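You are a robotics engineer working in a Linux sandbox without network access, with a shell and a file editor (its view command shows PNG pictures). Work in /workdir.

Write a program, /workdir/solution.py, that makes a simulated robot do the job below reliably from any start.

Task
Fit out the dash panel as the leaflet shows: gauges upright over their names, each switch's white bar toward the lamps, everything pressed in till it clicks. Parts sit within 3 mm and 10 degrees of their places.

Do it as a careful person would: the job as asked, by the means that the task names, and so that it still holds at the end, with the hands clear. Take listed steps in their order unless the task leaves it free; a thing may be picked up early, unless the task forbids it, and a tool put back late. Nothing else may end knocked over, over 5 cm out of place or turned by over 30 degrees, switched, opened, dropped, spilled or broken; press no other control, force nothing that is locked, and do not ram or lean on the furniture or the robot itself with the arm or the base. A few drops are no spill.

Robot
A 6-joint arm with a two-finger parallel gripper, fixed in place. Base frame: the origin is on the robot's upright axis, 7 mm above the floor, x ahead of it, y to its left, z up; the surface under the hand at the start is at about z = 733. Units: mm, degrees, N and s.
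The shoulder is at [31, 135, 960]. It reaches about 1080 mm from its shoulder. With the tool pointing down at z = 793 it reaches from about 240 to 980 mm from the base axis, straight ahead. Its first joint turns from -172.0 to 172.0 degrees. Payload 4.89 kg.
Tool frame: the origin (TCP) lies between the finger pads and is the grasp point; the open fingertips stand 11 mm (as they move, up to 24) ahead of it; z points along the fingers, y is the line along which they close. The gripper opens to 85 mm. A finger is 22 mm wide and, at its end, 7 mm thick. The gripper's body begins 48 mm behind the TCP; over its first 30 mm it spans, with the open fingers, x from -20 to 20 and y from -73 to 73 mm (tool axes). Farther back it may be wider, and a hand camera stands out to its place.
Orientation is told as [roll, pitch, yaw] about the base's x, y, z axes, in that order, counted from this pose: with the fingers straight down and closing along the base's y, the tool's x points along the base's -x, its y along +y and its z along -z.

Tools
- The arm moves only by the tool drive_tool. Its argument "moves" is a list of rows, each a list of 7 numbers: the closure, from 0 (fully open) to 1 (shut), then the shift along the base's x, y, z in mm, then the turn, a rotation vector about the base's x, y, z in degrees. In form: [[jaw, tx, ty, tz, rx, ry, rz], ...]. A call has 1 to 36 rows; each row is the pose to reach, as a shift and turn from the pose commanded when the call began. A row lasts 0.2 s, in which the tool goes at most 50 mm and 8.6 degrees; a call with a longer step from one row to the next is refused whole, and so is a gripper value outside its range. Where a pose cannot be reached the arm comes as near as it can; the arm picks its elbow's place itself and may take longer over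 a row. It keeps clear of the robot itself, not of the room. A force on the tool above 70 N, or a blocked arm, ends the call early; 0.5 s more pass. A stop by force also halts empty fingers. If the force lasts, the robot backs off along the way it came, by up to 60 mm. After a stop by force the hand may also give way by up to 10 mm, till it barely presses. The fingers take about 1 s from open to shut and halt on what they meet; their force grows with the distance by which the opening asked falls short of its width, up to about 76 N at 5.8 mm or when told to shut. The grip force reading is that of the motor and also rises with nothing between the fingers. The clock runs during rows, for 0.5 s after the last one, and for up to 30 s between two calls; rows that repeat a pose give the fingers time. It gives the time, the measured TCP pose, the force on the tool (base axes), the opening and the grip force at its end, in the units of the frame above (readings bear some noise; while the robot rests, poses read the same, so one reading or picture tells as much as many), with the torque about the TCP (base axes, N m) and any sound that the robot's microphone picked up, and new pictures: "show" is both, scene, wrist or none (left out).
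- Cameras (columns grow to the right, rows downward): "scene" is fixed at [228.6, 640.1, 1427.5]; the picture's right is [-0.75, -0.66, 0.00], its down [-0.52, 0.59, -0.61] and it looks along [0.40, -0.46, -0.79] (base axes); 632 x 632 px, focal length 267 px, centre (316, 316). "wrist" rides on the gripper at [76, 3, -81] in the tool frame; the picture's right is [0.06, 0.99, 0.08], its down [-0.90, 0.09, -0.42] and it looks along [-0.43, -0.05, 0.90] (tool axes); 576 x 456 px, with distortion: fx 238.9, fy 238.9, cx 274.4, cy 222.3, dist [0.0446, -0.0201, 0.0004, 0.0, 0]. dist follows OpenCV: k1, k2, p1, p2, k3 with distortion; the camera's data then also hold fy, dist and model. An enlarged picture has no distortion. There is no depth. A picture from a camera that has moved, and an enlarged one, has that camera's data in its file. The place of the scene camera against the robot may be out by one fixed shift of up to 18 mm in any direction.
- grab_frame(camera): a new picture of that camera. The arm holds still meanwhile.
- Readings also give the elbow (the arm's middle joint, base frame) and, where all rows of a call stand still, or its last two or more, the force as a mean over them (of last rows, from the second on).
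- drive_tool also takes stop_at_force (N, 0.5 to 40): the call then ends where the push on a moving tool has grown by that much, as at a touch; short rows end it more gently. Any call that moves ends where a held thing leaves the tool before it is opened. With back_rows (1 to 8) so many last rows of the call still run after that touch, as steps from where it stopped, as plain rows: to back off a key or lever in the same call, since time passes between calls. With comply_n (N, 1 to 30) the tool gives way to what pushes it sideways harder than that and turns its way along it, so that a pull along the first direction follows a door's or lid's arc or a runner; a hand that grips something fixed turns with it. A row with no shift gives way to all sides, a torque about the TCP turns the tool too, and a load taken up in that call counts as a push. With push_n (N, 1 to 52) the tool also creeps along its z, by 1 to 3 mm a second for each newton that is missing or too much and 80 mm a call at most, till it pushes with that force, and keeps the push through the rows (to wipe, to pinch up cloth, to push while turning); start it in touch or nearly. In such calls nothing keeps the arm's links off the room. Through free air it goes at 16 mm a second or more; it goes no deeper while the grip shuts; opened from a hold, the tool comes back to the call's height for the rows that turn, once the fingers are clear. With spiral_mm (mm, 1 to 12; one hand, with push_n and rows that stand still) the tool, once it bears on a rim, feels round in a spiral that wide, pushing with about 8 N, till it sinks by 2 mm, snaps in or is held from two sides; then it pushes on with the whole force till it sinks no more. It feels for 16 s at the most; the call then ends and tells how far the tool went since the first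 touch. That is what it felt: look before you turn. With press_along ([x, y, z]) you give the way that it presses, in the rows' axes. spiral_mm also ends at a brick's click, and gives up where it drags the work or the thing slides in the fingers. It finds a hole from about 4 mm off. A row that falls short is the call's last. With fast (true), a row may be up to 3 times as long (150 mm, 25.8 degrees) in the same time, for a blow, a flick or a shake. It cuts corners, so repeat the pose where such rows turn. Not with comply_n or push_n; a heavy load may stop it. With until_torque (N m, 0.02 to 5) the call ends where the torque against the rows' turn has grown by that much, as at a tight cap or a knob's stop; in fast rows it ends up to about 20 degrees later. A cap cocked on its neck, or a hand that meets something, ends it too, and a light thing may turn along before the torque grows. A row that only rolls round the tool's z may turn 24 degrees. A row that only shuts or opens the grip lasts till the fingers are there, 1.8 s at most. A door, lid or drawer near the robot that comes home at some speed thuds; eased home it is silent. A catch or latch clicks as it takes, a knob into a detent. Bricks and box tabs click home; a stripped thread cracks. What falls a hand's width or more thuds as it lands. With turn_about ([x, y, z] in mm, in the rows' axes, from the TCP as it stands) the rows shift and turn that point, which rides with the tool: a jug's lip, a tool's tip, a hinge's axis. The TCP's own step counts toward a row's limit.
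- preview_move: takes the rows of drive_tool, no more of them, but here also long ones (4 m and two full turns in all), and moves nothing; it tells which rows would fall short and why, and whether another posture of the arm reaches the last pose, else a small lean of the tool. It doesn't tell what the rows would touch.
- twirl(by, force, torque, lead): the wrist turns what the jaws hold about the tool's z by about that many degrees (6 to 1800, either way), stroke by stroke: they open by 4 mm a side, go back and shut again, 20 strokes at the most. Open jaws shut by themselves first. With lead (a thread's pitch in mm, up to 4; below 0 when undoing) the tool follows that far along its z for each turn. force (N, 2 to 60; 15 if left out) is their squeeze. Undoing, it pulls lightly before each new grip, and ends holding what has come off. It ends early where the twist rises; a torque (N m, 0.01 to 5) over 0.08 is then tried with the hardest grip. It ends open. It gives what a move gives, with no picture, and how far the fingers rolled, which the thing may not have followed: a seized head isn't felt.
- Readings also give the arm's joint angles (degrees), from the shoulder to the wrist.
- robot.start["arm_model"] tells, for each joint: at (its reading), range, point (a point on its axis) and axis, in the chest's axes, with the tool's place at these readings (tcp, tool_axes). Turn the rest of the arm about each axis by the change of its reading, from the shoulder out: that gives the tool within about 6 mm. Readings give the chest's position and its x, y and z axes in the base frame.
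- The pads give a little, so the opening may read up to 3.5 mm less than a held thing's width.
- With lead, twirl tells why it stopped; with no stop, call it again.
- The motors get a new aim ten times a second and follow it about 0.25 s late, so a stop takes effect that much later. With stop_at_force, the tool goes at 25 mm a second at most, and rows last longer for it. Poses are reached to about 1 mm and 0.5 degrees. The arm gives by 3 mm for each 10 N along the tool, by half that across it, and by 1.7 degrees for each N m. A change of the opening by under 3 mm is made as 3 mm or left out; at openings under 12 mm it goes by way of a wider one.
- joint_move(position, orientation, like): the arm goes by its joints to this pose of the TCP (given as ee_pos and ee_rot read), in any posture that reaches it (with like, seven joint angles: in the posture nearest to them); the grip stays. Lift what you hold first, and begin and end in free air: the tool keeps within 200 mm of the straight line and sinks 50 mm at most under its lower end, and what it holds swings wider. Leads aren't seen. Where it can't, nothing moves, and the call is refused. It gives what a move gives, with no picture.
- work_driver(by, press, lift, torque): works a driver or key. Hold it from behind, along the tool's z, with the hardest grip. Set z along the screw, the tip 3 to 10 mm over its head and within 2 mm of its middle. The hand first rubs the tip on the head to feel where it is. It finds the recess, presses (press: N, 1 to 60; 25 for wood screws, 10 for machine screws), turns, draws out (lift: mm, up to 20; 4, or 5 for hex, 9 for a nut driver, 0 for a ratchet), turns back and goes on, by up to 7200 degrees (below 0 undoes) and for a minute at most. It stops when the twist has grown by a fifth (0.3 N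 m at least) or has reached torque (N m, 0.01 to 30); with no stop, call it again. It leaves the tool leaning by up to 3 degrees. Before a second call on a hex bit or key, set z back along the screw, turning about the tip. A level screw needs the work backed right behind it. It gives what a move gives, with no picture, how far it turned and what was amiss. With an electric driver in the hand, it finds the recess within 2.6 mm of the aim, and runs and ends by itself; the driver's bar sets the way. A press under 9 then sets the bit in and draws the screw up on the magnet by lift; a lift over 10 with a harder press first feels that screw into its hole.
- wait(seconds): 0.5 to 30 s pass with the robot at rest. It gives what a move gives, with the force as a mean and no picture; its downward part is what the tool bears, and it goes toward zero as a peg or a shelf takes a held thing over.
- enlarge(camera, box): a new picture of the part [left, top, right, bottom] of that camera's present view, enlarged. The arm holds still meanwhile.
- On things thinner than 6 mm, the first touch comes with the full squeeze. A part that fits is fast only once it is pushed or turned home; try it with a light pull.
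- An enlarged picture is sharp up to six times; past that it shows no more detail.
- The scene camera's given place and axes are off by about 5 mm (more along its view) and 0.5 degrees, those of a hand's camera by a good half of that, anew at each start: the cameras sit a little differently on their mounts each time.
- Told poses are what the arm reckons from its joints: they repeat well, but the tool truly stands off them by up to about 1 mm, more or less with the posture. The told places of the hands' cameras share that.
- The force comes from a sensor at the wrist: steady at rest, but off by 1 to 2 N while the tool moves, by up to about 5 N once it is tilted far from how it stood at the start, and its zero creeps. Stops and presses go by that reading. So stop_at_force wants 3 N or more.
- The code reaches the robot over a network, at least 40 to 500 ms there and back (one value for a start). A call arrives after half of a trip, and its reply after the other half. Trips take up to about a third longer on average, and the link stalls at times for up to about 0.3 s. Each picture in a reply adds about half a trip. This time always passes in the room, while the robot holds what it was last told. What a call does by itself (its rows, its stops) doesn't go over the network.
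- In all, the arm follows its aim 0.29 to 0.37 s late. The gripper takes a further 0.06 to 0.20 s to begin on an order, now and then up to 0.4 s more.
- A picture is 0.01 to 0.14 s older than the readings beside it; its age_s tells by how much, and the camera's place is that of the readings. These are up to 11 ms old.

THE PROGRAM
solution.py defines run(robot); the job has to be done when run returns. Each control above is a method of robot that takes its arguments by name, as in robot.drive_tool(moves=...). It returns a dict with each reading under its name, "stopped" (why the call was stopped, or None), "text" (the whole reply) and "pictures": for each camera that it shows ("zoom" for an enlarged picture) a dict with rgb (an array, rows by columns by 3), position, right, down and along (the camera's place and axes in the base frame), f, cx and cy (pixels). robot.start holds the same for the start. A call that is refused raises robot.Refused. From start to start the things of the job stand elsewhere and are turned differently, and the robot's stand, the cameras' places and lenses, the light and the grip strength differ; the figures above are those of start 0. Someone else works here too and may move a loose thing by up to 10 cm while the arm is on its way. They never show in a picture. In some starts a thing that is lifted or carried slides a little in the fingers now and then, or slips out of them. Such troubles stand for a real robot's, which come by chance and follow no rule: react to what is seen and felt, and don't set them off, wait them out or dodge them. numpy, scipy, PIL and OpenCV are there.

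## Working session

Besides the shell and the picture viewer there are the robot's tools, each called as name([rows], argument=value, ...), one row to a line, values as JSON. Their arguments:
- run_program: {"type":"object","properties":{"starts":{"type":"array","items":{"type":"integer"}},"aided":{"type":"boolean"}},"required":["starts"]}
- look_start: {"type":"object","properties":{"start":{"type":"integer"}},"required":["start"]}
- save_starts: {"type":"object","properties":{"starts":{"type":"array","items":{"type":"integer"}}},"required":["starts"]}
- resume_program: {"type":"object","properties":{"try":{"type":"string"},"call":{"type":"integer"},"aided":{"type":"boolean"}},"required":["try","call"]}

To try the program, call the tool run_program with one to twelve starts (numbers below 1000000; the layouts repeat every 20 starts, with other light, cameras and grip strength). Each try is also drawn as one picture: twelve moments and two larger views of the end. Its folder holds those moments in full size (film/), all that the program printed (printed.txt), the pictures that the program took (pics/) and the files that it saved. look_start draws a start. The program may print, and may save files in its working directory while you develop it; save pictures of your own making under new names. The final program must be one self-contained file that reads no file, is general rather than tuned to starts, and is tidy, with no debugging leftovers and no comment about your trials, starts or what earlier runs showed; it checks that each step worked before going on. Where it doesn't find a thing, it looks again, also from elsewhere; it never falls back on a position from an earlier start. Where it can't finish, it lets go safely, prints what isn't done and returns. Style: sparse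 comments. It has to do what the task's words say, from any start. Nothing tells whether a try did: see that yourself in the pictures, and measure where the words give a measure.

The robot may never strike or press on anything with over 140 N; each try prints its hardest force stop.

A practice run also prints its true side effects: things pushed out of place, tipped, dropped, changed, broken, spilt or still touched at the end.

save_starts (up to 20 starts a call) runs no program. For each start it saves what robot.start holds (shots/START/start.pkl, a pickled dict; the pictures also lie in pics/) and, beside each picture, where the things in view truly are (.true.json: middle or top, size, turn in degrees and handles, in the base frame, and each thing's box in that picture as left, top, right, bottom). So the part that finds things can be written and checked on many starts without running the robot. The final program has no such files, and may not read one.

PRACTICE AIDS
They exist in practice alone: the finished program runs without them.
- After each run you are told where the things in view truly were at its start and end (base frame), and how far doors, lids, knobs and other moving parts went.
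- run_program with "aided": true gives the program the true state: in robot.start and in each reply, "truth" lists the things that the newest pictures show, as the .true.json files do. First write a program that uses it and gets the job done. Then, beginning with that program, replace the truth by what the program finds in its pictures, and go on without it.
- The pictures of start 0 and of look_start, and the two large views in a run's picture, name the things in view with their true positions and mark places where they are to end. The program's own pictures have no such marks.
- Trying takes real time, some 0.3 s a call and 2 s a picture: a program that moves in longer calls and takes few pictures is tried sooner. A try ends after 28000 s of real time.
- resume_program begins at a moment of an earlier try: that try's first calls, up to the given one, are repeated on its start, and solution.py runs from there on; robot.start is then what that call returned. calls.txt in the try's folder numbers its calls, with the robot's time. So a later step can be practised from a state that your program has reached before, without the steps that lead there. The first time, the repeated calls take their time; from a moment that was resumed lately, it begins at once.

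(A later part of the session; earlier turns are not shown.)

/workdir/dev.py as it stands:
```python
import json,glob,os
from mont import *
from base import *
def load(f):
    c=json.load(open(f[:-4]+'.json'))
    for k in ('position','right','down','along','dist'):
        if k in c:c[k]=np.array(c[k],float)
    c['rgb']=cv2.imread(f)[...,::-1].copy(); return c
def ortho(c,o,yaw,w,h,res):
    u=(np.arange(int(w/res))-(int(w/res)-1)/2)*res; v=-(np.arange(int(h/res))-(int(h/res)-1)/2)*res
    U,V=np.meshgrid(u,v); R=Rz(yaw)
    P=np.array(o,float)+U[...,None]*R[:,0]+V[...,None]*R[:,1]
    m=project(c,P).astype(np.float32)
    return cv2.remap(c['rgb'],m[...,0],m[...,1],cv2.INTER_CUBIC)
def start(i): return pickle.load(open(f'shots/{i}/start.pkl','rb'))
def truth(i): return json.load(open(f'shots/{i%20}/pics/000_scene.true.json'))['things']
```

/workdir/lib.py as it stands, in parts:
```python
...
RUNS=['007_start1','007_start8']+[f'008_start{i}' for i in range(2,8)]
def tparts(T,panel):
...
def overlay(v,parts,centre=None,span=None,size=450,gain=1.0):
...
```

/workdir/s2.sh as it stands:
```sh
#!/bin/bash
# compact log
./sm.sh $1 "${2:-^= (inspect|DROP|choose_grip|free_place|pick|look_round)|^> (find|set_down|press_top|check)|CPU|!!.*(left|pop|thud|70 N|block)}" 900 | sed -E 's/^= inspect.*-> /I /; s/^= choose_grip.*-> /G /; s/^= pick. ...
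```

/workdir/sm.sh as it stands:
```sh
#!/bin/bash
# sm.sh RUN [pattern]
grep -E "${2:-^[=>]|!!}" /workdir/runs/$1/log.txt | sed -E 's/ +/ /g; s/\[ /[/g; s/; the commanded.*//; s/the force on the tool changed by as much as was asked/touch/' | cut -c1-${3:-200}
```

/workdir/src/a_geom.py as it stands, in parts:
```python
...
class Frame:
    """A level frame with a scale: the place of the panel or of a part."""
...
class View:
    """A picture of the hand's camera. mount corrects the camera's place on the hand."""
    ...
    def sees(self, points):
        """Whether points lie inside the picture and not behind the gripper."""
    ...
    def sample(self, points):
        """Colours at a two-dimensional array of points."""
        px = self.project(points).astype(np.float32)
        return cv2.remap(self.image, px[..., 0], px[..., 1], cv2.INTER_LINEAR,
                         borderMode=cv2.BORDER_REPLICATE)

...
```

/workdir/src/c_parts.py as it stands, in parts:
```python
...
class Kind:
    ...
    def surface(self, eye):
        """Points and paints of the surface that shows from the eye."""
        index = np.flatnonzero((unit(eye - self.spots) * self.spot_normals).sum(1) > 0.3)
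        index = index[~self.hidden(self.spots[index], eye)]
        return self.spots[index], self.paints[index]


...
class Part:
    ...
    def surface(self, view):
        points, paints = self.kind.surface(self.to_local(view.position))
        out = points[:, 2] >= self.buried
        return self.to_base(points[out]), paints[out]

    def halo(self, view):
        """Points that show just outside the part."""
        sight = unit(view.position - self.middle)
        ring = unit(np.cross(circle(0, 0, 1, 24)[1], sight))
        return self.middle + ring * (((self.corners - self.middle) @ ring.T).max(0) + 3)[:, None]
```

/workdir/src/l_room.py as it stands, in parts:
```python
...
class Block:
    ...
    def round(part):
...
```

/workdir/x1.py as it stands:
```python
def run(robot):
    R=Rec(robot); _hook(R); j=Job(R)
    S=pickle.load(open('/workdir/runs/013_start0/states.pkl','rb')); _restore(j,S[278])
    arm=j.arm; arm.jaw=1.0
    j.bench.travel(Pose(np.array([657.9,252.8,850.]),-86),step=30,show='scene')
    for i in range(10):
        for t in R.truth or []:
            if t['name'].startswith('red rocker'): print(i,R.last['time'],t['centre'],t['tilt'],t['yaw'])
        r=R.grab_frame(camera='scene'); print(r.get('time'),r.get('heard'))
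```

run_program(starts=[11,12], aided=true)

```text
start 11: the program ran to its end; ended at 4779 s after 2615 calls; force stops 0; side effects: dp switch2 on the floor; picture: runs/016_start11/film.png
truly, at the start (base frame, mm): fuel gauge middle [687.0, 431.0, 765.0], turned -51.0 degrees; oil gauge middle [779.0, 424.0, 771.0], turned -132.0 degrees; water gauge middle [829.0, 502.0, 769.0], turned -122.0 degrees; volts gauge middle [709.0, 511.0, 767.0], turned -107.0 degrees; green warning lamp middle [835.0, -218.0, 771.0], turned 6.0 degrees; red warning lamp middle [806.0, -117.0, 771.0], turned -113.0 degrees; blue warning lamp middle [820.0, -167.0, 771.0], turned 1.0 degrees; orange warning lamp middle [849.0, -269.0, 771.0], turned 97.0 degrees; black rocker switch middle [534.0, -12.0, 761.0], turned -61.0 degrees; black rocker switch middle [534.0, 425.0, 761.0], turned -136.0 degrees; red rocker switch middle [499.0, -157.0, 761.0], turned 64.0 degrees; black rocker switch middle [591.0, -81.0, 761.0], turned -61.0 degrees; black rocker switch middle [565.0, -268.0, 761.0], turned 108.0 degrees; cream knob middle [643.0, -98.0, 755.0], turned -104.0 degrees; cream knob middle [631.0, 509.0, 755.0], turned -106.0 degrees
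truly, at the end (base frame, mm): fuel gauge middle [693.0, 410.0, 772.0], turned 76.0 degrees; oil gauge middle [771.0, 206.0, 797.0], turned -93.0 degrees; water gauge middle [766.0, 124.0, 799.0], turned -93.0 degrees; volts gauge middle [762.0, 42.0, 801.0], turned -93.0 degrees; green warning lamp middle [701.0, 258.0, 811.0], turned 171.0 degrees; red warning lamp middle [697.0, 199.0, 811.0], turned -60.0 degrees; blue warning lamp middle [676.0, 47.0, 824.0], turned -153.0 degrees; orange warning lamp middle [658.0, 28.0, 824.0], turned -134.0 degrees; black rocker switch middle [642.0, 123.0, 811.0], turned -94.0 degrees; black rocker switch middle [648.0, 221.0, 811.0], turned -93.0 degrees; black rocker switch middle [650.0, 269.0, 811.0], turned -93.0 degrees; black rocker switch middle [640.0, 75.0, 811.0], turned -93.0 degrees; cream knob middle [643.0, -98.0, 755.0], turned -104.0 degrees; cream knob middle [661.0, 321.0, 828.0], turned 142.0 degrees; leaflet middle [984.0, 211.0, 882.0], turned -89.0 degrees
Not done: the yellow gauge for place 1 is not fitted; the blue lamp for place 7 is not fitted; the orange lamp for place 8 is not fitted; the red switch for place 11 is not fitted; the cream knob for place 15 is not fitted.

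start 12: the program ran to its end; ended at 2740 s after 1593 calls; force stops 0; side effects: dp knob0 on the floor; picture: runs/016_start12/film.png
truly, at the start (base frame, mm): fuel gauge middle [672.0, 426.0, 755.0], turned -111.0 degrees; oil gauge middle [801.0, 427.0, 761.0], turned -123.0 degrees; water gauge middle [826.0, 515.0, 759.0], turned -47.0 degrees; volts gauge middle [681.0, 499.0, 757.0], turned -102.0 degrees; green warning lamp middle [862.0, -164.0, 761.0], turned 78.0 degrees; red warning lamp middle [879.0, -119.0, 761.0], turned 92.0 degrees; blue warning lamp middle [846.0, -209.0, 761.0], turned 143.0 degrees; black rocker switch middle [638.0, 572.0, 752.0], turned 85.0 degrees; black rocker switch middle [716.0, -208.0, 752.0], turned -79.0 degrees; red rocker switch middle [702.0, -259.0, 752.0], turned -88.0 degrees; black rocker switch middle [552.0, 366.0, 752.0], turned -115.0 degrees; black rocker switch middle [778.0, -123.0, 752.0], turned -110.0 degrees; cream knob middle [589.0, -126.0, 746.0], turned -53.0 degrees; cream knob middle [665.0, -63.0, 746.0], turned -82.0 degrees
truly, at the end (base frame, mm): fuel gauge middle [787.0, 269.0, 790.0], turned -93.0 degrees; oil gauge middle [783.0, 194.0, 784.0], turned -93.0 degrees; water gauge middle [779.0, 119.0, 786.0], turned -92.0 degrees; volts gauge middle [775.0, 44.0, 788.0], turned -93.0 degrees; green warning lamp middle [719.0, 241.0, 798.0], turned 51.0 degrees; red warning lamp middle [716.0, 187.0, 798.0], turned 145.0 degrees; blue warning lamp middle [713.0, 133.0, 798.0], turned -114.0 degrees; orange warning lamp middle [710.0, 79.0, 798.0], turned 87.0 degrees; black rocker switch middle [663.0, 74.0, 797.0], turned -93.0 degrees; black rocker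 switch middle [666.0, 118.0, 797.0], turned -93.0 degrees; red rocker switch middle [668.0, 162.0, 797.0], turned -93.0 degrees; black rocker switch middle [673.0, 251.0, 797.0], turned -93.0 degrees; black rocker switch middle [670.0, 207.0, 797.0], turned -93.0 degrees; cream knob middle [420.0, 350.0, 7.0], turned 152.0 degrees; cream knob middle [682.0, 299.0, 813.0], turned -10.0 degrees; leaflet middle [1024.0, 268.0, 859.0], turned -99.0 degrees
Not done: the cream knob for place 15 is not fitted.
```

```bash
cd /workdir; ./s2.sh 016_start12 '^= (inspect|DROP|choose_grip|free_place|pick)|^> (set_down|check)|CPU|!!.*(left|pop|70 N|block)' 130 | uniq -c | sed 's/^ *1 //' | grep -v "^P True\|set_down" | head -190
```

```text
I <671 426 755] y-111 t0 s0.79 | err [-1. 0.1 0.7] y-111 t0>
G Pose([671 426 786] y39 l0)
= DROP 8 12 [-141 30. 66.] <769 293 832] y-96 t0 s0.79 | err [25.2 -131 77.6] y98 t180>
      2 I None
I <681 500 758] y178 t175 s0.58 | err [-62.5 75.7 3.1] y98 t180>
G Pose([682 501 757] y54 l0)
= free_place -> Pose([614 455 757] y20 l0)
I <742 425 756] y180 t178 s0.59 | err [-1.2 0.7 1.7] y98 t180>
G Pose([742 425 757] y380 l0)
= free_place -> Pose([657 -165 757] y340 l-0)
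I <658 -165 756] y-178 t178 s0.65 | err [-0.7 1. 1.6] y58 t180>
G Pose([653 -163 760] y-28 l29)
P False
I <621 -205 756] y-179 t178 s0.66 | err [-0.5 0.8 1.6] y58 t180>
G Pose([617 -203 760] y-19 l29)
= free_place -> Pose([653 -163 761 ] y340 l29)
I <659 -165 756] y-179 t178 s0.65 | err [-0.6 1.1 1.6] y56 t180>
G Pose([655 -163 760] y-29 l29)
= free_place -> Pose([657 -129 769] y220 l-60)
I <658 -128 762] y-51 t84 s0.61 | err [0.2 0.8 0.8] y-49 t84>
G Pose([677 -112 774] y40 l-45)
= free_place -> Pose([652 -143 783] y340 l36)
I <657 -146 755] y-101 t0 s0.57 | err [-0.2 0.3 0.7] y-101 t0>
G Pose([657 -146 786 ] y-11 l0)
I <799 427 761] y-122 t0 s0.77 | err [-1.3 0.5 0.5] y-123 t0>
G Pose([799 427 797] y18 l0)
= DROP 5 14 [-188 53. 86.] <793 338 846] y-111 t0 s0.77 | err [-12.4 -63.8 85.2] y-117 t0>
I <805 401 761] y-117 t0 s0.82 | err [-0.5 -0.4 0.5] y-117 t0>
G Pose([805 401 797] y23 l0)
I <825 515 759] y-47 t0 s0.79 | err [-0.8 0.5 0.6] y-47 t0>
G Pose([824 515 795] y-7 l8)
= DROP 16 22 [-39. 54. 86.] <787 193 846] y-84 t0 s0.79 | err [-6.6 -67.8 13.6] y-78 t0>
I <794 261 832] y-78 t0 s0.64 | err [0.4 0.7 -0.6] y-78 t0>
G Pose([794 261 866] y62 l0)
I <611 454 757] y-135 t0 s0.78 | err [-0.8 -0.1 0.6] y-136 t0>
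G Pose([611 454 789] y5 l0)
= DROP 4 24 [-230 -109 54.] <638 386 820] y-128 t0 s0.78 | err [18.9 -28.3 63.5] y-132 t0>
I <619 414 757] y-132 t0 s0.78 | err [-0.6 -0.1 0.6] y-132 t0>
G Pose([619 414 789] y8 l0)
I <862 -164 761] y0 t0 s0.82 | err [0.6 -0.2 0.5] y78 t0>
G Pose([862 -164 788] y30 l0)
= DROP 19 23 [-50. -6. 70.] <729 208 838] y-30 t0 s0.82 | err [-22.4 58.2 21.9] y54 t0>
I <752 150 817] y0 t0 s0.73 | err [0.4 0.1 0.5] y54 t0>
G Pose([752 150 844] y0 l0)
I <878 -118 761] y0 t0 s0.82 | err [-0.2 0.6 0.5] y92 t0>
G Pose([878 -118 788] y30 l0)
= DROP 10 18 [93. 55. 70.] <779 66.6 840] y-20 t0 s0.82 | err [-10.1 131 94.5] y-37 t81>
I <789 -64.7 746] y-104 t79 s0.95 | err [-0.4 0.3 0.8] y-37 t81>
G Pose([787 -79.6 764] y81 l22)
= free_place -> Pose([626 469 772] y340 l-57)
I <613 474 753] y0 t0 s0.79 | err [-0.4 0.2 0.8] y178 t0>
G Pose([613 474 781 ] y30 l0)
I <846 -209 761] y0 t0 s0.77 | err [0.7 0.5 0.5] y143 t0>
G Pose([846 -209 788] y340 l0)
= DROP 3 19 [308 106 33.] <819 -143 804] y3 t0 s0.77 | err [-27.1 14.6 39.5] y162 t81>
I <846 -157 766] y61 t78 s0.96 | err [-0.4 0.4 1.2] y162 t81>
G Pose([850 -144 783] y251 l15)
= free_place -> Pose([597 468 760] y20 l27)
I <614 480 747] y-165 t77 s0.93 | err [-1.5 -0.4 2.3] y-70 t81>
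G Pose([601 476 763] y16 l15)
= free_place -> Pose([625 470 770] y340 l-60)
I <615 473 753] y0 t0 s0.74 | err [-0.5 0.4 0.8] y-80 t0>
G Pose([615 473 781 ] y30 l0)
I <895 -73.2 761] y0 t0 s0.88 | err [0.2 -0.2 0.5] y94 t0>
G Pose([895 -73.2 788] y350 l0)
= DROP 2 16 [210 152 34.] <868 -51.1 805] y1 t0 s0.88 | err [-48.9 -46.1 59.8] y-113 t81>
I <917 -4.5 746] y-14 t79 s0.88 | err [0.9 0.5 0.6] y-113 t81>
G Pose([928 -5.7 761] y-7 l0)
= free_place -> Pose([624 459 759] y20 l-11)
I <611 449 746] y30 t80 s0.93 | err [0.3 0.1 1.2] y-81 t81>
G Pose([621 451 761] y15 l0)
= free_place -> Pose([624 459 760] y20 l-10)
I <610 454 746] y29 t80 s0.91 | err [0.7 0.8 0.3] y-77 t81>
G Pose([620 458 761] y20 l0)
= free_place -> Pose([624 459 759] y20 l-10)
I <607 459 746] y30 t80 s0.91 | err [0.6 0.3 1.4] y-81 t81>
G Pose([616 463 761] y25 l0)
= free_place -> Pose([624 459 759] y20 l-10)
I <611 450 746] y29 t80 s0.92 | err [0.3 0.8 0.4] y-81 t81>
G Pose([621 454 761] y18 l0)
= free_place -> Pose([624 459 760] y20 l-10)
I <610 456 746] y29 t80 s0.92 | err [0.4 -0. 0.3] y-78 t81>
G Pose([619 460 761] y24 l0)
= free_place -> Pose([624 459 760 ] y20 l-10)
I <609 452 746] y29 t80 s0.92 | err [0.6 0.6 0.3] y-87 t81>
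G Pose([619 456 761] y20 l0)
= free_place -> Pose([624 459 759] y20 l-10)
> check [<786 269 790] y-93 t0 s0.00
I <609 453 746] y29 t80 s0.91 | err [0.2 0.8 0.4] y-87 t81>
G Pose([618 457 761] y20 l0)
= free_place -> Pose([625 460 760] y20 l-10)
I <609 454 746] y29 t80 s0.92 | err [-0.1 -0.1 0.4] y-86 t81>
G Pose([619 458 761] y21 l0)
= free_place -> Pose([624 459 759] y20 l-10)
I <609 454 746] y15 t80 s0.92 | err [0.3 0.2 0.4] y-86 t81>
G Pose([618 457 761] y20 l0)
= free_place -> Pose([624 459 760] y20 l-10)
I <610 454 746] y29 t80 s0.92 | err [0.4 0. 0.4] y-87 t81>
G Pose([620 457 761] y20 l0)
= free_place -> Pose([624 459 760] y20 l-10)
I <611 450 746] y29 t80 s0.93 | err [0.7 -0. 0.3] y-82 t81>
G Pose([621 452 761] y16 l0)
= free_place -> Pose([624 459 759] y20 l-10)
I <612 448 746] y30 t80 s0.93 | err [0.5 0.6 1.2] y-75 t81>
G Pose([622 451 761] y16 l0)
= free_place -> Pose([624 459 759] y20 l-9)
I <609 457 746] y29 t80 s0.92 | err [0.1 0.6 0.5] y-71 t81>
G Pose([618 461 761] y23 l0)
= free_place -> Pose([624 459 759 ] y20 l-10)
I <605 457 746] y16 t80 s0.91 | err [-0.4 0.5 1.3] y-80 t81>
G Pose([614 461 761] y26 l0)
= free_place -> Pose([623 459 759] y20 l-10)
> check [<786 269 790] y-93 t0 s0.00
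I <610 454 746] y29 t80 s0.93 | err [-0.2 0.3 0.3] y-86 t81>
G Pose([620 457 761] y20 l0)
= free_place -> Pose([624 459 760] y20 l-10)
I <609 453 746] y29 t80 s0.93 | err [-0.2 0.8 0.4] y-87 t81>
G Pose([619 457 761] y21 l0)
= free_place -> Pose([624 459 760 ] y20 l-10)
I <611 449 746] y29 t81 s0.92 | err [0.5 0.2 1.2] y-81 t81>
G Pose([621 451 761] y14 l0)
= free_place -> Pose([624 459 760 ] y20 l-9)
I <609 458 746] y29 t80 s0.92 | err [0.3 0.2 0.4] y-79 t81>
G Pose([618 462 761] y23 l0)
= free_place -> Pose([624 459 759] y20 l-10)
I <608 458 746] y29 t80 s0.93 | err [0.7 0.6 1.3] y-156 t81>
G Pose([618 463 761] y25 l0)
= free_place -> Pose([625 459 760 ] y20 l-10)
I <608 458 746] y29 t80 s0.92 | err [-0.1 0.2 0.4] y134 t81>
G Pose([618 462 761] y23 l0)
= free_place -> Pose([624 459 760 ] y20 l-10)
I <611 449 746] y29 t81 s0.94 | err [-0.3 0.2 1.1] y-166 t81>
G Pose([621 451 761] y14 l0)
= free_place -> Pose([624 459 759] y20 l-9)
I <610 453 746] y29 t80 s0.93 | err [0.8 0.4 0.4] y-133 t81>
G Pose([620 456 761] y18 l0)
= free_place -> Pose([624 459 759] y20 l-10)
> check [<786 269 790] y-93 t0 s0.00
I <610 454 746] y15 t80 s0.89 | err [0.5 -0.2 1.3] y-160 t81>
G Pose([620 458 761] y20 l0)
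= free_place -> Pose([624 459 759] y20 l-10)
I <611 455 746] y29 t80 s0.92 | err [0.2 1. 0.4] y-161 t81>
G Pose([620 458 761] y20 l0)
= free_place -> Pose([624 459 760] y20 l-10)
I <610 454 746] y29 t80 s0.93 | err [0.3 0.1 0.4] y-161 t81>
G Pose([620 457 761] y20 l0)
= free_place -> Pose([624 459 760] y20 l-10)
I <610 454 746] y29 t80 s0.92 | err [0.3 0.9 0.3] y-161 t81>
G Pose([619 458 761] y20 l0)
= free_place -> Pose([624 459 759] y20 l-10)
I <610 454 746] y29 t80 s0.92 | err [-0. 0.1 0.3] y-161 t81>
G Pose([619 457 761] y20 l0)
= free_place -> Pose([624 459 760] y20 l-10)
I <608 458 746] y30 t80 s0.92 | err [0.3 0.8 1.3] y130 t81>
G Pose([617 463 761] y25 l0)
= free_place -> Pose([624 459 759] y20 l-10)
I <606 460 746] y30 t80 s0.93 | err [0.2 0.8 0.4] y119 t81>
G Pose([615 465 761] y27 l0)
= free_place -> Pose([624 459 760 ] y20 l-10)
I <609 455 746] y29 t80 s0.92 | err [-0.2 0.5 0.3] y109 t81>
G Pose([619 458 761] y19 l0)
= free_place -> Pose([625 459 760] y20 l-10)
I <638 571 752] y85 t0 s0.77 | err [0.1 -0.1 0.2] y85 t0>
G Pose([638 571 779] y175 l0)
= DROP 20 27 [-150 -76. 75.] <666 308 843] y-61 t0 s0.77 | err [114 -58. 91.6] y-115 t0>
I <552 366 752] y-115 t0 s0.75 | err [0. 0.6 0.2] y-115 t0>
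G Pose([552 366 779] y-25 l0)
I <779 -123 752] y-109 t0 s0.75 | err [1. -0.3 0.2] y-110 t0>
G Pose([779 -123 779] y-19 l0)
= DROP 7 20 [167 15. 67.] <738 -2.6 837] y-104 t0 s0.75 | err [9.9 80.4 90.1] y-132 t82>
I <729 -83.5 747] y-129 t83 s0.73 | err [0. -0.5 0.4] y-132 t82>
G Pose([719 -94.5 763] y49 l22)
= free_place -> Pose([683 501 769] y320 l-60)
I <673 510 752] y140 t0 s0.68 | err [-0.2 0.5 0.2] y140 t0>
G Pose([676 508 781] y320 l-15)
I <702 -259 752] y-87 t0 s0.84 | err [0.9 -0.1 0.2] y-88 t0>
G Pose([702 -259 779] y-87 l0)
= DROP 16 24 [112 -52. 74.] <677 54.1 843] y-91 t0 s0.84 | err [-60.7 128 96.9] y84 t82>
I <737 -73.9 747] y90 t81 s0.90 | err [-0.1 0.1 0.5] y84 t82>
G Pose([735 -96.5 761] y-96 l-45)
= free_place -> Pose([560 376 777] y20 l36)
I <570 379 752] y-160 t0 s0.78 | err [0.4 0.4 0.2] y-160 t0>
G Pose([570 379 779] y20 l0)
I <716 -207 752] y-79 t0 s0.77 | err [0.7 0.4 0.2] y-79 t0>
G Pose([716 -207 779] y11 l0)
= DROP 7 18 [230 -29. 51.] <693 -61.2 821] y-85 t0 s0.77 | err [9.9 -7.2 74.2] y-53 t82>
I <684 -54.1 747] y-50 t80 s0.48 | err [0.2 -0.1 0.7] y-53 t82>
G Pose([700 -76.3 758] y-54 l-60)
= free_place -> Pose([671 -184 781] y340 l20)
I <676 -185 752] y-20 t0 s0.73 | err [0.2 0.5 0.2] y-20 t0>
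```

```bash
cd /workdir && ./s2.sh 016_start12 '^= (inspect|DROP|choose_grip|free_place|pick)|CPU|!!.*(left|pop|70 N|block)' 110 | grep -v "^P True" | tail -9; echo; ./s2.sh 016_start11 '^= (inspect|DROP|choose_grip|free_place|pick)|^> (check|find)|CPU|!!.*(left|pop|70 N|block)' 110 | grep -v "^P True\|set_down" | sed -E 's/= free_place -> Pose/  fp/; s/G Pose/  G/' | uniq -c | sed 's/^ *1 //' > /tmp/a.txt; wc -l /tmp/a.txt; grep -n "DROP\|check" /tmp/a.txt; head -24 /tmp/a.txt
```

```text
I None
I None
I None
I None
I None
I None
I None
I None
CPU 44166856917

595 /tmp/a.txt
4:= DROP 9 11 [-117 50. 59.] <775 289 845] y-93 t0 s0.68 | err [22.9 -83.7 32.1] y-56 t53>
49:= DROP 7 14 [-144 50. 73.] <777 317 853] y-113 t0 s0.75 | err [-16.9 -134 81.8] y27 t86>
57:= DROP 4 19 [-250 80. 50.] <816 427 828] y-119 t0 s0.76 | err [-9.5 -53.6 59.9] y-123 t0>
68:= DROP 14 24 [-36. 24. 75.] <744 205 859] y-97 t0 s0.71 | err [5.1 -77.7 22.2] y-96 t0>
75:= DROP 8 26 [212 81. 60.] <789 -59.6 846] y9 t0 s0.79 | err [-69.3 10.4 92.8] y175 t81>
90:= DROP 5 19 [180 66. 62.] <775 -25.7 850] y8 t0 s0.75 | err [44.6 48.3 96.9] y-2 t81>
105:= DROP 15 18 [48. -11. 58.] <702 118 846] y16 t0 s0.76 | err [-15.4 13.4 22.2] y6 t81>
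114:= DROP 16 19 [84. -18. 80.] <691 80.8 869] y26 t0 s0.82 | err [33.7 52.8 45.6] y-136 t81>
118:> check [<775 289 802] y-93 t0 s0.00
207:> check [<775 289 802] y-93 t0 s0.00
315:> check [<775 289 802] y-93 t0 s0.00
375:= DROP 7 26 [270 -104 38.] <590 -110 825] y154 t0 s0.56 | err [-0.5 -29.3 64.9] y-61 t0>
382:= DROP 2 14 [-201 -165 16.] <554 390 801] y-129 t0 s0.58 | err [5.1 -51. 46.6] y-147 t82>
393:= DROP 25 31 [42. -83. 54.] <625 129 843] y-120 t0 s0.75 | err [-418 -477 828] y-65 t82>
398:= DROP 9 12 [54. -73. 54.] <636 115 842] y-91 t0 s0.63 | err [-11.3 -105 31.3] y-93 t0>
413:= DROP 9 33 [310 -69. 22.] <617 -139 810] y116 t0 s0.62 | err [-100 64.8 55.7] y-46 t82>
424:= DROP 2 11 [-278 -89. -0.] <638 467 793 ] y-10 t0 s0.88 | err [10.2 -43.6 37. ] y-134 t81>
447:> check [<775 289 802] y-93 t0 s0.00
563:> check [<775 289 802] y-93 t0 s0.00
594:> check [<775 289 802] y-93 t0 s0.00
> find yellow gauge
I <686 430 764] y-51 t0 s0.68 | err [-0.3 -0.4 -0.4] y-51 t0>
  G([686 430 794] y39 l0)
= DROP 9 11 [-117 50. 59.] <775 289 845] y-93 t0 s0.68 | err [22.9 -83.7 32.1] y-56 t53>
> find yellow gauge
      4 I None
I <630 3.4 793] y-1 t85 s0.33 | err [-122 -369 -19.2] y-56 t53>
  G([630 -26.7 802] y-91 l-60)
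P False
> find yellow gauge
      4 I None
I <624 2.7 794] y178 t86 s0.34 | err [-128 -370 -18.8] y-56 t53>
  G([623 -27.3 802] y-92 l-60)
P False
> find yellow gauge
      4 I None
I <625 2.7 794 ] y-2 t85 s0.34 | err [-127 -370 -19. ] y-56 t53>
  G([624 -27.3 802] y-92 l-60)
P False
> find yellow gauge
I <632 29.1 811] y153 t84 s0.34 | err [-120 -343 -1.8] y-56 t53>
G None
      2 I None
I <626 5.3 811] y0 t84 s0.33 | err [-126 -367 -1.7] y-56 t53>
```

View /workdir/runs/016_start11/film.png

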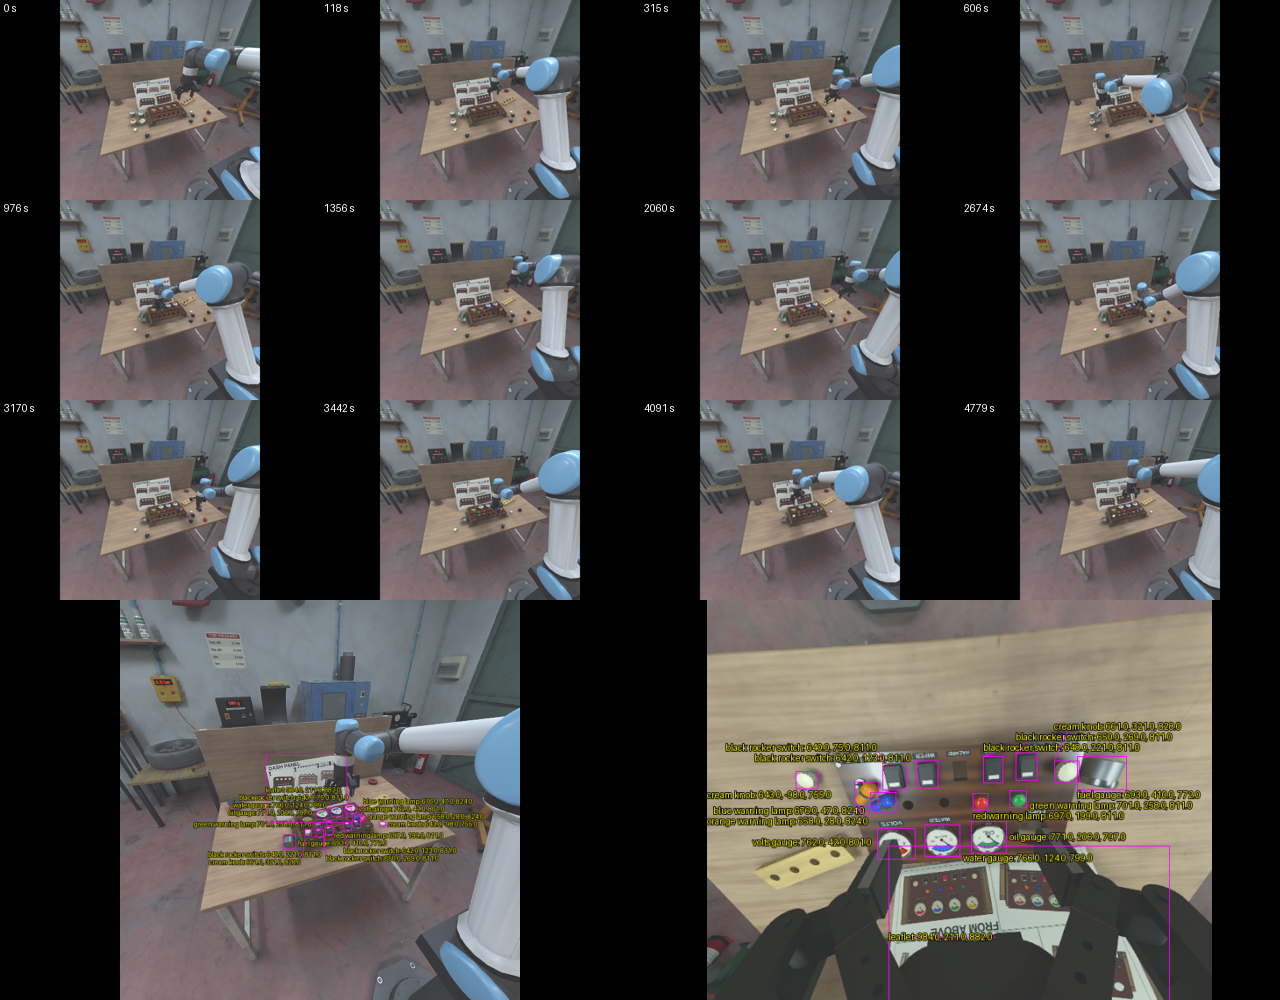

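```bash
cd /workdir && sed -n '44,56p;75,135p' /tmp/a.txt | grep -v "^> find"; echo ...;  sed -n '375,447p' /tmp/a.txt | grep -v "^> find"
```

```text
  G([779 426 807] y-2 l0)
P False
I <783 432 771 ] y-133 t0 s0.75 | err [-0.8 -0.2 -0. ] y-134 t0>
  G([783 432 807] y27 l0)
= DROP 7 14 [-144 50. 73.] <777 317 853] y-113 t0 s0.75 | err [-16.9 -134 81.8] y27 t86>
     17 I None
I <625 15.6 798] y88 t85 s0.42 | err [-169 -436 26.1] y27 t86>
G None
I <829 503 768] y-125 t0 s0.76 | err [-0.5 0.2 -0.2] y-125 t0>
  G([828 503 804] y-5 l8)
= DROP 8 26 [212 81. 60.] <789 -59.6 846] y9 t0 s0.79 | err [-69.3 10.4 92.8] y175 t81>
I <859 -68.9 754] y74 t79 s0.92 | err [0.4 1.1 0.6] y175 t81>
  G([862 -61.7 770] y68 l15)
  fp([684 -213 769 ] y340 l4)
I <671 -210 754] y-29 t78 s0.87 | err [0.9 -0.3 0.9] y89 t81>
  G([694 -219 770 ] y-21 l-45)
  fp([663 -227 789] y340 l33)
I <673 -231 762] y0 t0 s0.80 | err [1. 0.2 0.6] y133 t0>
  G([673 -231 790 ] y320 l0)
I <806 -116 771 ] y0 t0 s0.75 | err [0.9 -0.2 0. ] y-113 t0>
  G([806 -116 798] y330 l0)
= DROP 5 19 [180 66. 62.] <775 -25.7 850] y8 t0 s0.75 | err [44.6 48.3 96.9] y-2 t81>
I <731 -72.7 755] y89 t78 s0.89 | err [0.5 1.3 1.1] y-2 t81>
  G([733 -58.4 771] y82 l-15)
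  fp([690 -216 767] y340 l-27)
I <671 -210 754] y-16 t80 s0.88 | err [1.4 0.2 0.3] y-104 t81>
  G([694 -220 769] y-23 l-45)
  fp([684 -246 789] y320 l35)
I <693 -253 762] y0 t0 s0.82 | err [0.4 0.7 0.6] y-87 t0>
  G([693 -253 790 ] y330 l0)
I <821 -167 771 ] y0 t0 s0.76 | err [1.2 -0.3 0. ] y1 t0>
  G([821 -167 798] y340 l0)
= DROP 15 18 [48. -11. 58.] <702 118 846] y16 t0 s0.76 | err [-15.4 13.4 22.2] y6 t81>
I <718 105 825 ] y77 t77 s0.93 | err [0.3 0.8 1. ] y6 t81>
G None
I <718 105 825 ] y77 t77 s0.95 | err [0.3 0.8 1. ] y6 t81>
G None
I <849 -268 771 ] y0 t0 s0.82 | err [0.6 0.4 0. ] y97 t0>
  G([849 -268 798] y330 l0)
= DROP 16 19 [84. -18. 80.] <691 80.8 869] y26 t0 s0.82 | err [33.7 52.8 45.6] y-136 t81>
I <658 29. 825] y121 t77 s0.92 | err [-0. 1. 1.] y-136 t81>
G None
> check [<775 289 802] y-93 t0 s0.00
I <765 40.4 807] y178 t172 s0.45 | err [71.4 -369 35.3] y73 t83>
G None
I None
I <625 5.2 772] y1 t85 s0.38 | err [-68.6 -404 0.9] y73 t83>
G None
I <765 123 804] y177 t178 s0.47 | err [71.9 -286 32.3] y73 t83>
G None
      2 I None
      6 I None
I <703 414 744] y73 t82 s0.38 | err [-63. -5.3 -28.1] y-118 t86>
G None
      2 I None
I <749 381 793] y-180 t84 s0.40 | err [-16.8 -38.6 20.6] y-118 t86>
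  G([749 358 802] y89 l0)
P False
...
= DROP 7 26 [270 -104 38.] <590 -110 825] y154 t0 s0.56 | err [-0.5 -29.3 64.9] y-61 t0>
I <591 -80.6 760] y-61 t0 s0.56 | err [0.1 0.4 -0.2] y-61 t0>
  G([591 -80.6 788] y29 l0)
I <535 425 760] y-137 t0 s0.58 | err [1. 0.8 -0.2] y-136 t0>
  G([535 425 788] y-47 l0)
= DROP 2 14 [-201 -165 16.] <554 390 801] y-129 t0 s0.58 | err [5.1 -51. 46.6] y-147 t82>
I <549 441 755] y-148 t84 s0.70 | err [0.9 0.6 0.6] y-147 t82>
  G([571 455 767] y33 l-52)
  fp([664 -228 788 ] y340 l32)
I <673 -231 760] y161 t0 s0.53 | err [0.8 0.3 -0.2] y161 t0>
  G([673 -231 788] y251 l0)
I <499 -156 760] y64 t0 s0.75 | err [0.9 0.5 -0.2] y64 t0>
  G([499 -156 787] y244 l0)
= DROP 25 31 [42. -83. 54.] <625 129 843] y-120 t0 s0.75 | err [-418 -477 828] y-65 t82>
I <534 -12.2 760] y-61 t0 s0.63 | err [0.6 -0.2 -0.2] y-61 t0>
  G([534 -12.2 788] y29 l0)
= DROP 9 12 [54. -73. 54.] <636 115 842] y-91 t0 s0.63 | err [-11.3 -105 31.3] y-93 t0>
I <510 93.5 760] y-135 t0 s0.60 | err [1.1 0.5 -0.2] y-135 t0>
  G([510 93.5 788] y-45 l0)
I <633 -206 758] y-23 t170 s0.74 | err [0.4 -0.3 -0.8] y-22 t171>
  G([626 -220 769] y-115 l-45)
  fp([623 -244 777] y320 l35)
I <625 -246 761] y49 t78 s0.72 | err [0.8 -0.6 0.1] y49 t80>
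  G([644 -262 776 ] y-40 l-45)
  fp([622 -244 787 ] y320 l33)
I <629 -250 760] y50 t0 s0.62 | err [0.9 0.4 -0.2] y50 t0>
  G([618 -263 785] y230 l-60)
= DROP 9 33 [310 -69. 22.] <617 -139 810] y116 t0 s0.62 | err [-100 64.8 55.7] y-46 t82>
I <717 -203 755] y-36 t83 s0.45 | err [-0.3 0.7 0.9] y-46 t82>
  G([707 -192 770] y313 l22)
  fp([639 -258 778] y320 l-60)
I <630 -250 760] y-41 t0 s0.63 | err [0.6 0.7 -0.2] y-41 t0>
  G([627 -254 791] y49 l22)
I <631 509 753] y0 t0 s0.88 | err [0.4 0.6 -1.7] y-106 t0>
  G([631 509 773] y40 l0)
= DROP 2 11 [-278 -89. -0.] <638 467 793 ] y-10 t0 s0.88 | err [10.2 -43.6 37. ] y-134 t81>
I <627 511 753] y0 t0 s0.46 | err [-0.2 -0. -2.7] y-134 t81>
  G([627 511 773] y40 l0)
  fp([632 -252 772] y320 l-13)
I <629 -245 756] y-133 t83 s0.52 | err [0.5 0.7 0.5] y148 t81>
  G([624 -251 771] y49 l22)
  fp([640 -258 763] y320 l-60)
I <629 -250 753] y0 t0 s0.87 | err [0.6 -0.2 -1.7] y95 t0>
  G([629 -250 773] y310 l0)
I <644 -97.4 753] y0 t0 s0.86 | err [1. 0.6 -1.7] y-104 t0>
G None
I <644 -97.4 753] y0 t0 s0.89 | err [1.1 0.6 -1.7] y-104 t0>
G None
I <644 -97.4 753] y0 t0 s0.89 | err [1.1 0.6 -1.7] y-104 t0>
G None
I <644 -97.4 753] y0 t0 s0.90 | err [1. 0.6 -1.7] y-104 t0>
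G None
I <644 -97.3 753] y0 t0 s0.87 | err [1.1 0.7 -1.7] y-104 t0>
G None
> check [<775 289 802] y-93 t0 s0.00
```

```bash
cd /workdir && cat >> lib.py <<'EOF'
def metas(d):
    d='runs/'+d
    M=pickle.load(open(d+'/meta.pkl','rb')); F=sorted(glob.glob(d+'/pics/*.png'),key=lambda f:(int(os.path.basename(f).split('_')[0]),f))[2:]
    assert len(M)==len(F),(len(M),len(F))
    for i,(m,f) in enumerate(zip(M,F)): m['i']=i; m['file']=f
    o,y,s,mount=pickle.load(open(d+'/cal.pkl','rb'))
    return M,Frame(o,y,s),mount
def mview(m,mount): return View(dict(m,rgb=cv2.imread(m['file'])[...,::-1].copy()),mount)
EOF
python - <<'EOF'
from lib import *
ims=[]
for run in ('016_start11','016_start12'):
    print(len(glob.glob(f'runs/{run}/pics/*.png')),len(pickle.load(open(f'runs/{run}/meta.pkl','rb'))))
    M,panel,mount=metas(run); seen={}
    for m in M:
        if m['cam']=='scene': continue
        for t in m['truth'] or []:
            if 'gauge' in t['name'] and t['tilt']>20:
                key=(t['name'],tuple(np.round(np.array(t['centre'])/15)),m['cam'])
                if seen.get(key,0)>=2: continue
                v=mview(m,mount); c=np.array(t['centre'])
                if v.sees(c+30*np.vstack([np.eye(3),-np.eye(3)])).all() and np.linalg.norm(v.position-c)<380:
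                    seen[key]=seen.get(key,0)+1
                    im=overlay(v,[],c,140,250); cv2.putText(im,f"{m['i']} {t['name'][:4]} t{t['tilt']}",(3,14),0,0.5,(255,255,0),1); ims.append(im)
print(len(ims)); ims=ims[:28]; ims+=[0*ims[0]]*(-len(ims)%7)
cv2.imwrite('v/a.png',np.vstack([np.hstack(ims[i:i+7]) for i in range(0,len(ims),7)])[...,::-1])
EOF
```

```text
1111 1109
523 521
41
```

View /workdir/v/a.png

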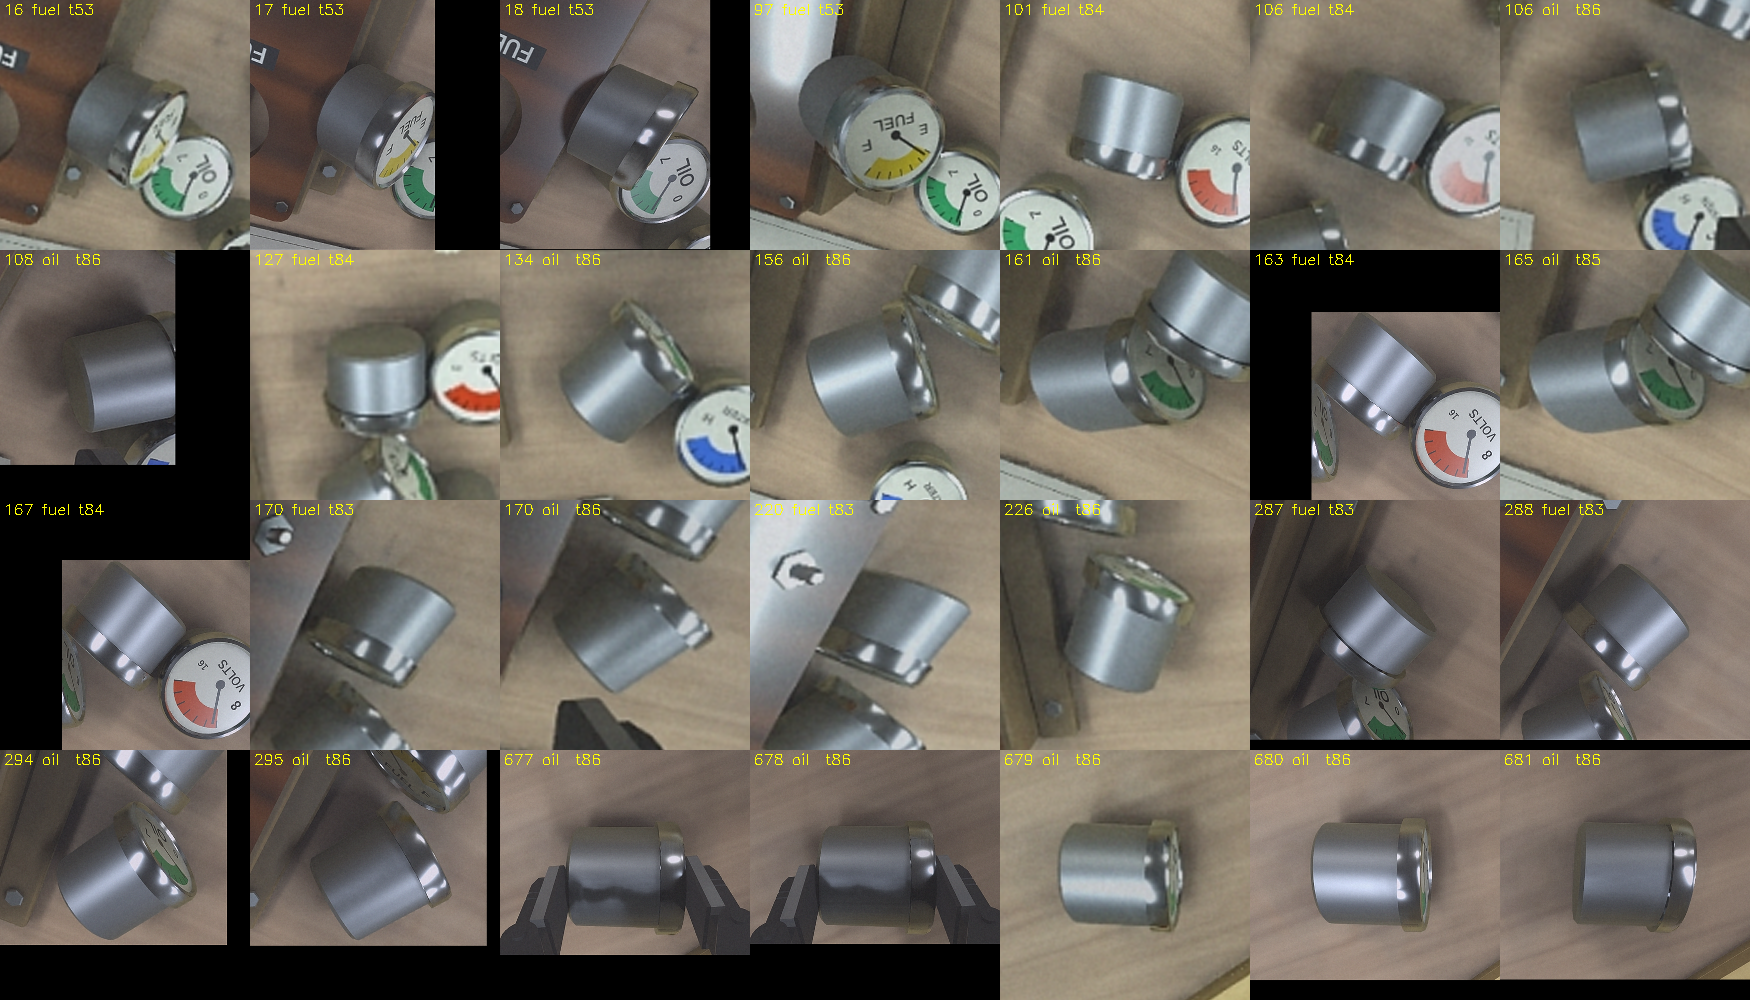

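```bash
cd /workdir && python - <<'EOF'
from lib import *
ims=[]
for run in RUNS+['013_start0','015_start9','015_start10','016_start11','016_start12']:
    M,panel,mount=metas(run); table=panel.origin[2]-66*panel.scale
    for cam in ('wrist','zoom'):
        a=[];b=[]
        for m in M[:60]:
            if m['cam']!=cam: continue
            v=None
            for p in tparts(m['truth'],panel):
                if p.kind.name=='gauge' and p.t['tilt']==0 and abs(p.foot[2]-table)<2:
                    v=v or mview(m,mount)
                    if v.sees(p.halo(v)).all():
                        P,pa=p.surface(v)
                        if (pa=='white').sum()==0: continue
                        w=np.median(v.sample(P[pa=='white'][None])[0],0); h=np.median(v.sample((p.middle+(p.halo(v)-p.middle)*1.3)[None])[0],0)
                        a.append(w[2]/w[0]); b.append(h[2]/h[0])
        if a: print(run,cam,'dial',np.percentile(a,[10,50,90]),'table',np.percentile(b,[10,50,90]))
M,panel,mount=metas('016_start12')
for m in M:
    if m['cam']=='scene': continue
    for t in m['truth'] or []:
        if 'gauge' in t['name'] and t['tilt']>170:
            v=mview(m,mount); c=np.array(t['centre'])
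            if v.sees(c+30*np.vstack([np.eye(3),-np.eye(3)])).all():
                im=overlay(v,[],c,140,250); cv2.putText(im,f"{m['i']} {t['name'][:4]} t{t['tilt']}",(3,14),0,0.5,(255,255,0),1); ims.append(im)
cv2.imwrite('v/a.png',np.hstack(ims[:7])[...,::-1])
EOF
grep DROP runs/016_start12/log.txt | tail -2
```

```text
007_start1 wrist dial [0.93 0.93 0.94] table [0.73 0.75 0.77]
007_start1 zoom dial [0.93 0.94 0.94] table [0.73 0.74 0.76]
007_start8 wrist dial [0.91 0.94 0.99] table [0.63 0.65 0.68]
007_start8 zoom dial [0.93 0.95 0.96] table [0.73 0.74 0.76]
008_start2 wrist dial [0.94 0.95 0.97] table [0.7  0.71 0.74]
008_start2 zoom dial [1.02 1.02 1.03] table [0.79 0.8  0.82]
008_start3 wrist dial [0.97 0.97 0.98] table [0.74 0.76 0.78]
008_start3 zoom dial [0.9  0.91 0.94] table [0.75 0.76 0.77]
008_start4 wrist dial [0.88 0.89 0.91] table [0.63 0.65 0.7 ]
008_start4 zoom dial [1.   1.01 1.02] table [0.77 0.79 0.8 ]
008_start5 wrist dial [1.   1.01 1.02] table [0.75 0.76 0.78]
008_start5 zoom dial [1.03 1.03 1.05] table [0.78 0.81 0.83]
008_start6 wrist dial [1.   1.01 1.02] table [0.77 0.8  0.83]
008_start6 zoom dial [0.9  0.9  0.91] table [0.66 0.67 0.67]
008_start7 wrist dial [1. 1. 1.] table [0.77 0.78 0.82]
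008_start7 zoom dial [0.96 0.97 0.97] table [0.72 0.75 0.77]
013_start0 wrist dial [0.92 0.92 0.93] table [0.71 0.73 0.74]
013_start0 zoom dial [0.93 0.94 0.96] table [0.75 0.77 0.78]
015_start9 wrist dial [0.96 0.97 0.97] table [0.74 0.76 0.78]
015_start9 zoom dial [1.   1.01 1.03] table [0.74 0.76 0.77]
015_start10 wrist dial [0.96 0.96 0.98] table [0.67 0.7  0.71]
015_start10 zoom dial [0.88 0.91 0.93] table [0.62 0.65 0.66]
016_start11 wrist dial [1.02 1.02 1.03] table [0.79 0.82 0.87]
016_start11 zoom dial [1.03 1.03 1.03] table [0.85 0.85 0.85]
016_start12 wrist dial [0.98 0.98 0.99] table [0.7  0.71 0.74]
016_start12 zoom dial [0.97 0.99 1.01] table [0.72 0.73 0.74]
= DROP 3 15 [290. -47.  24.] <black switch [ 672.9 -117.9  795.6] y-120 t0 s0.75 | err [-15.1  65.1  43.6] y-136 t0>
= DROP 18 22 [-107.  -65.   59.] <cream knob [674.7 265.3 837. ] y34 t0 s0.80 | err [ 17.7 329.3  91. ] y-86 t0>
```

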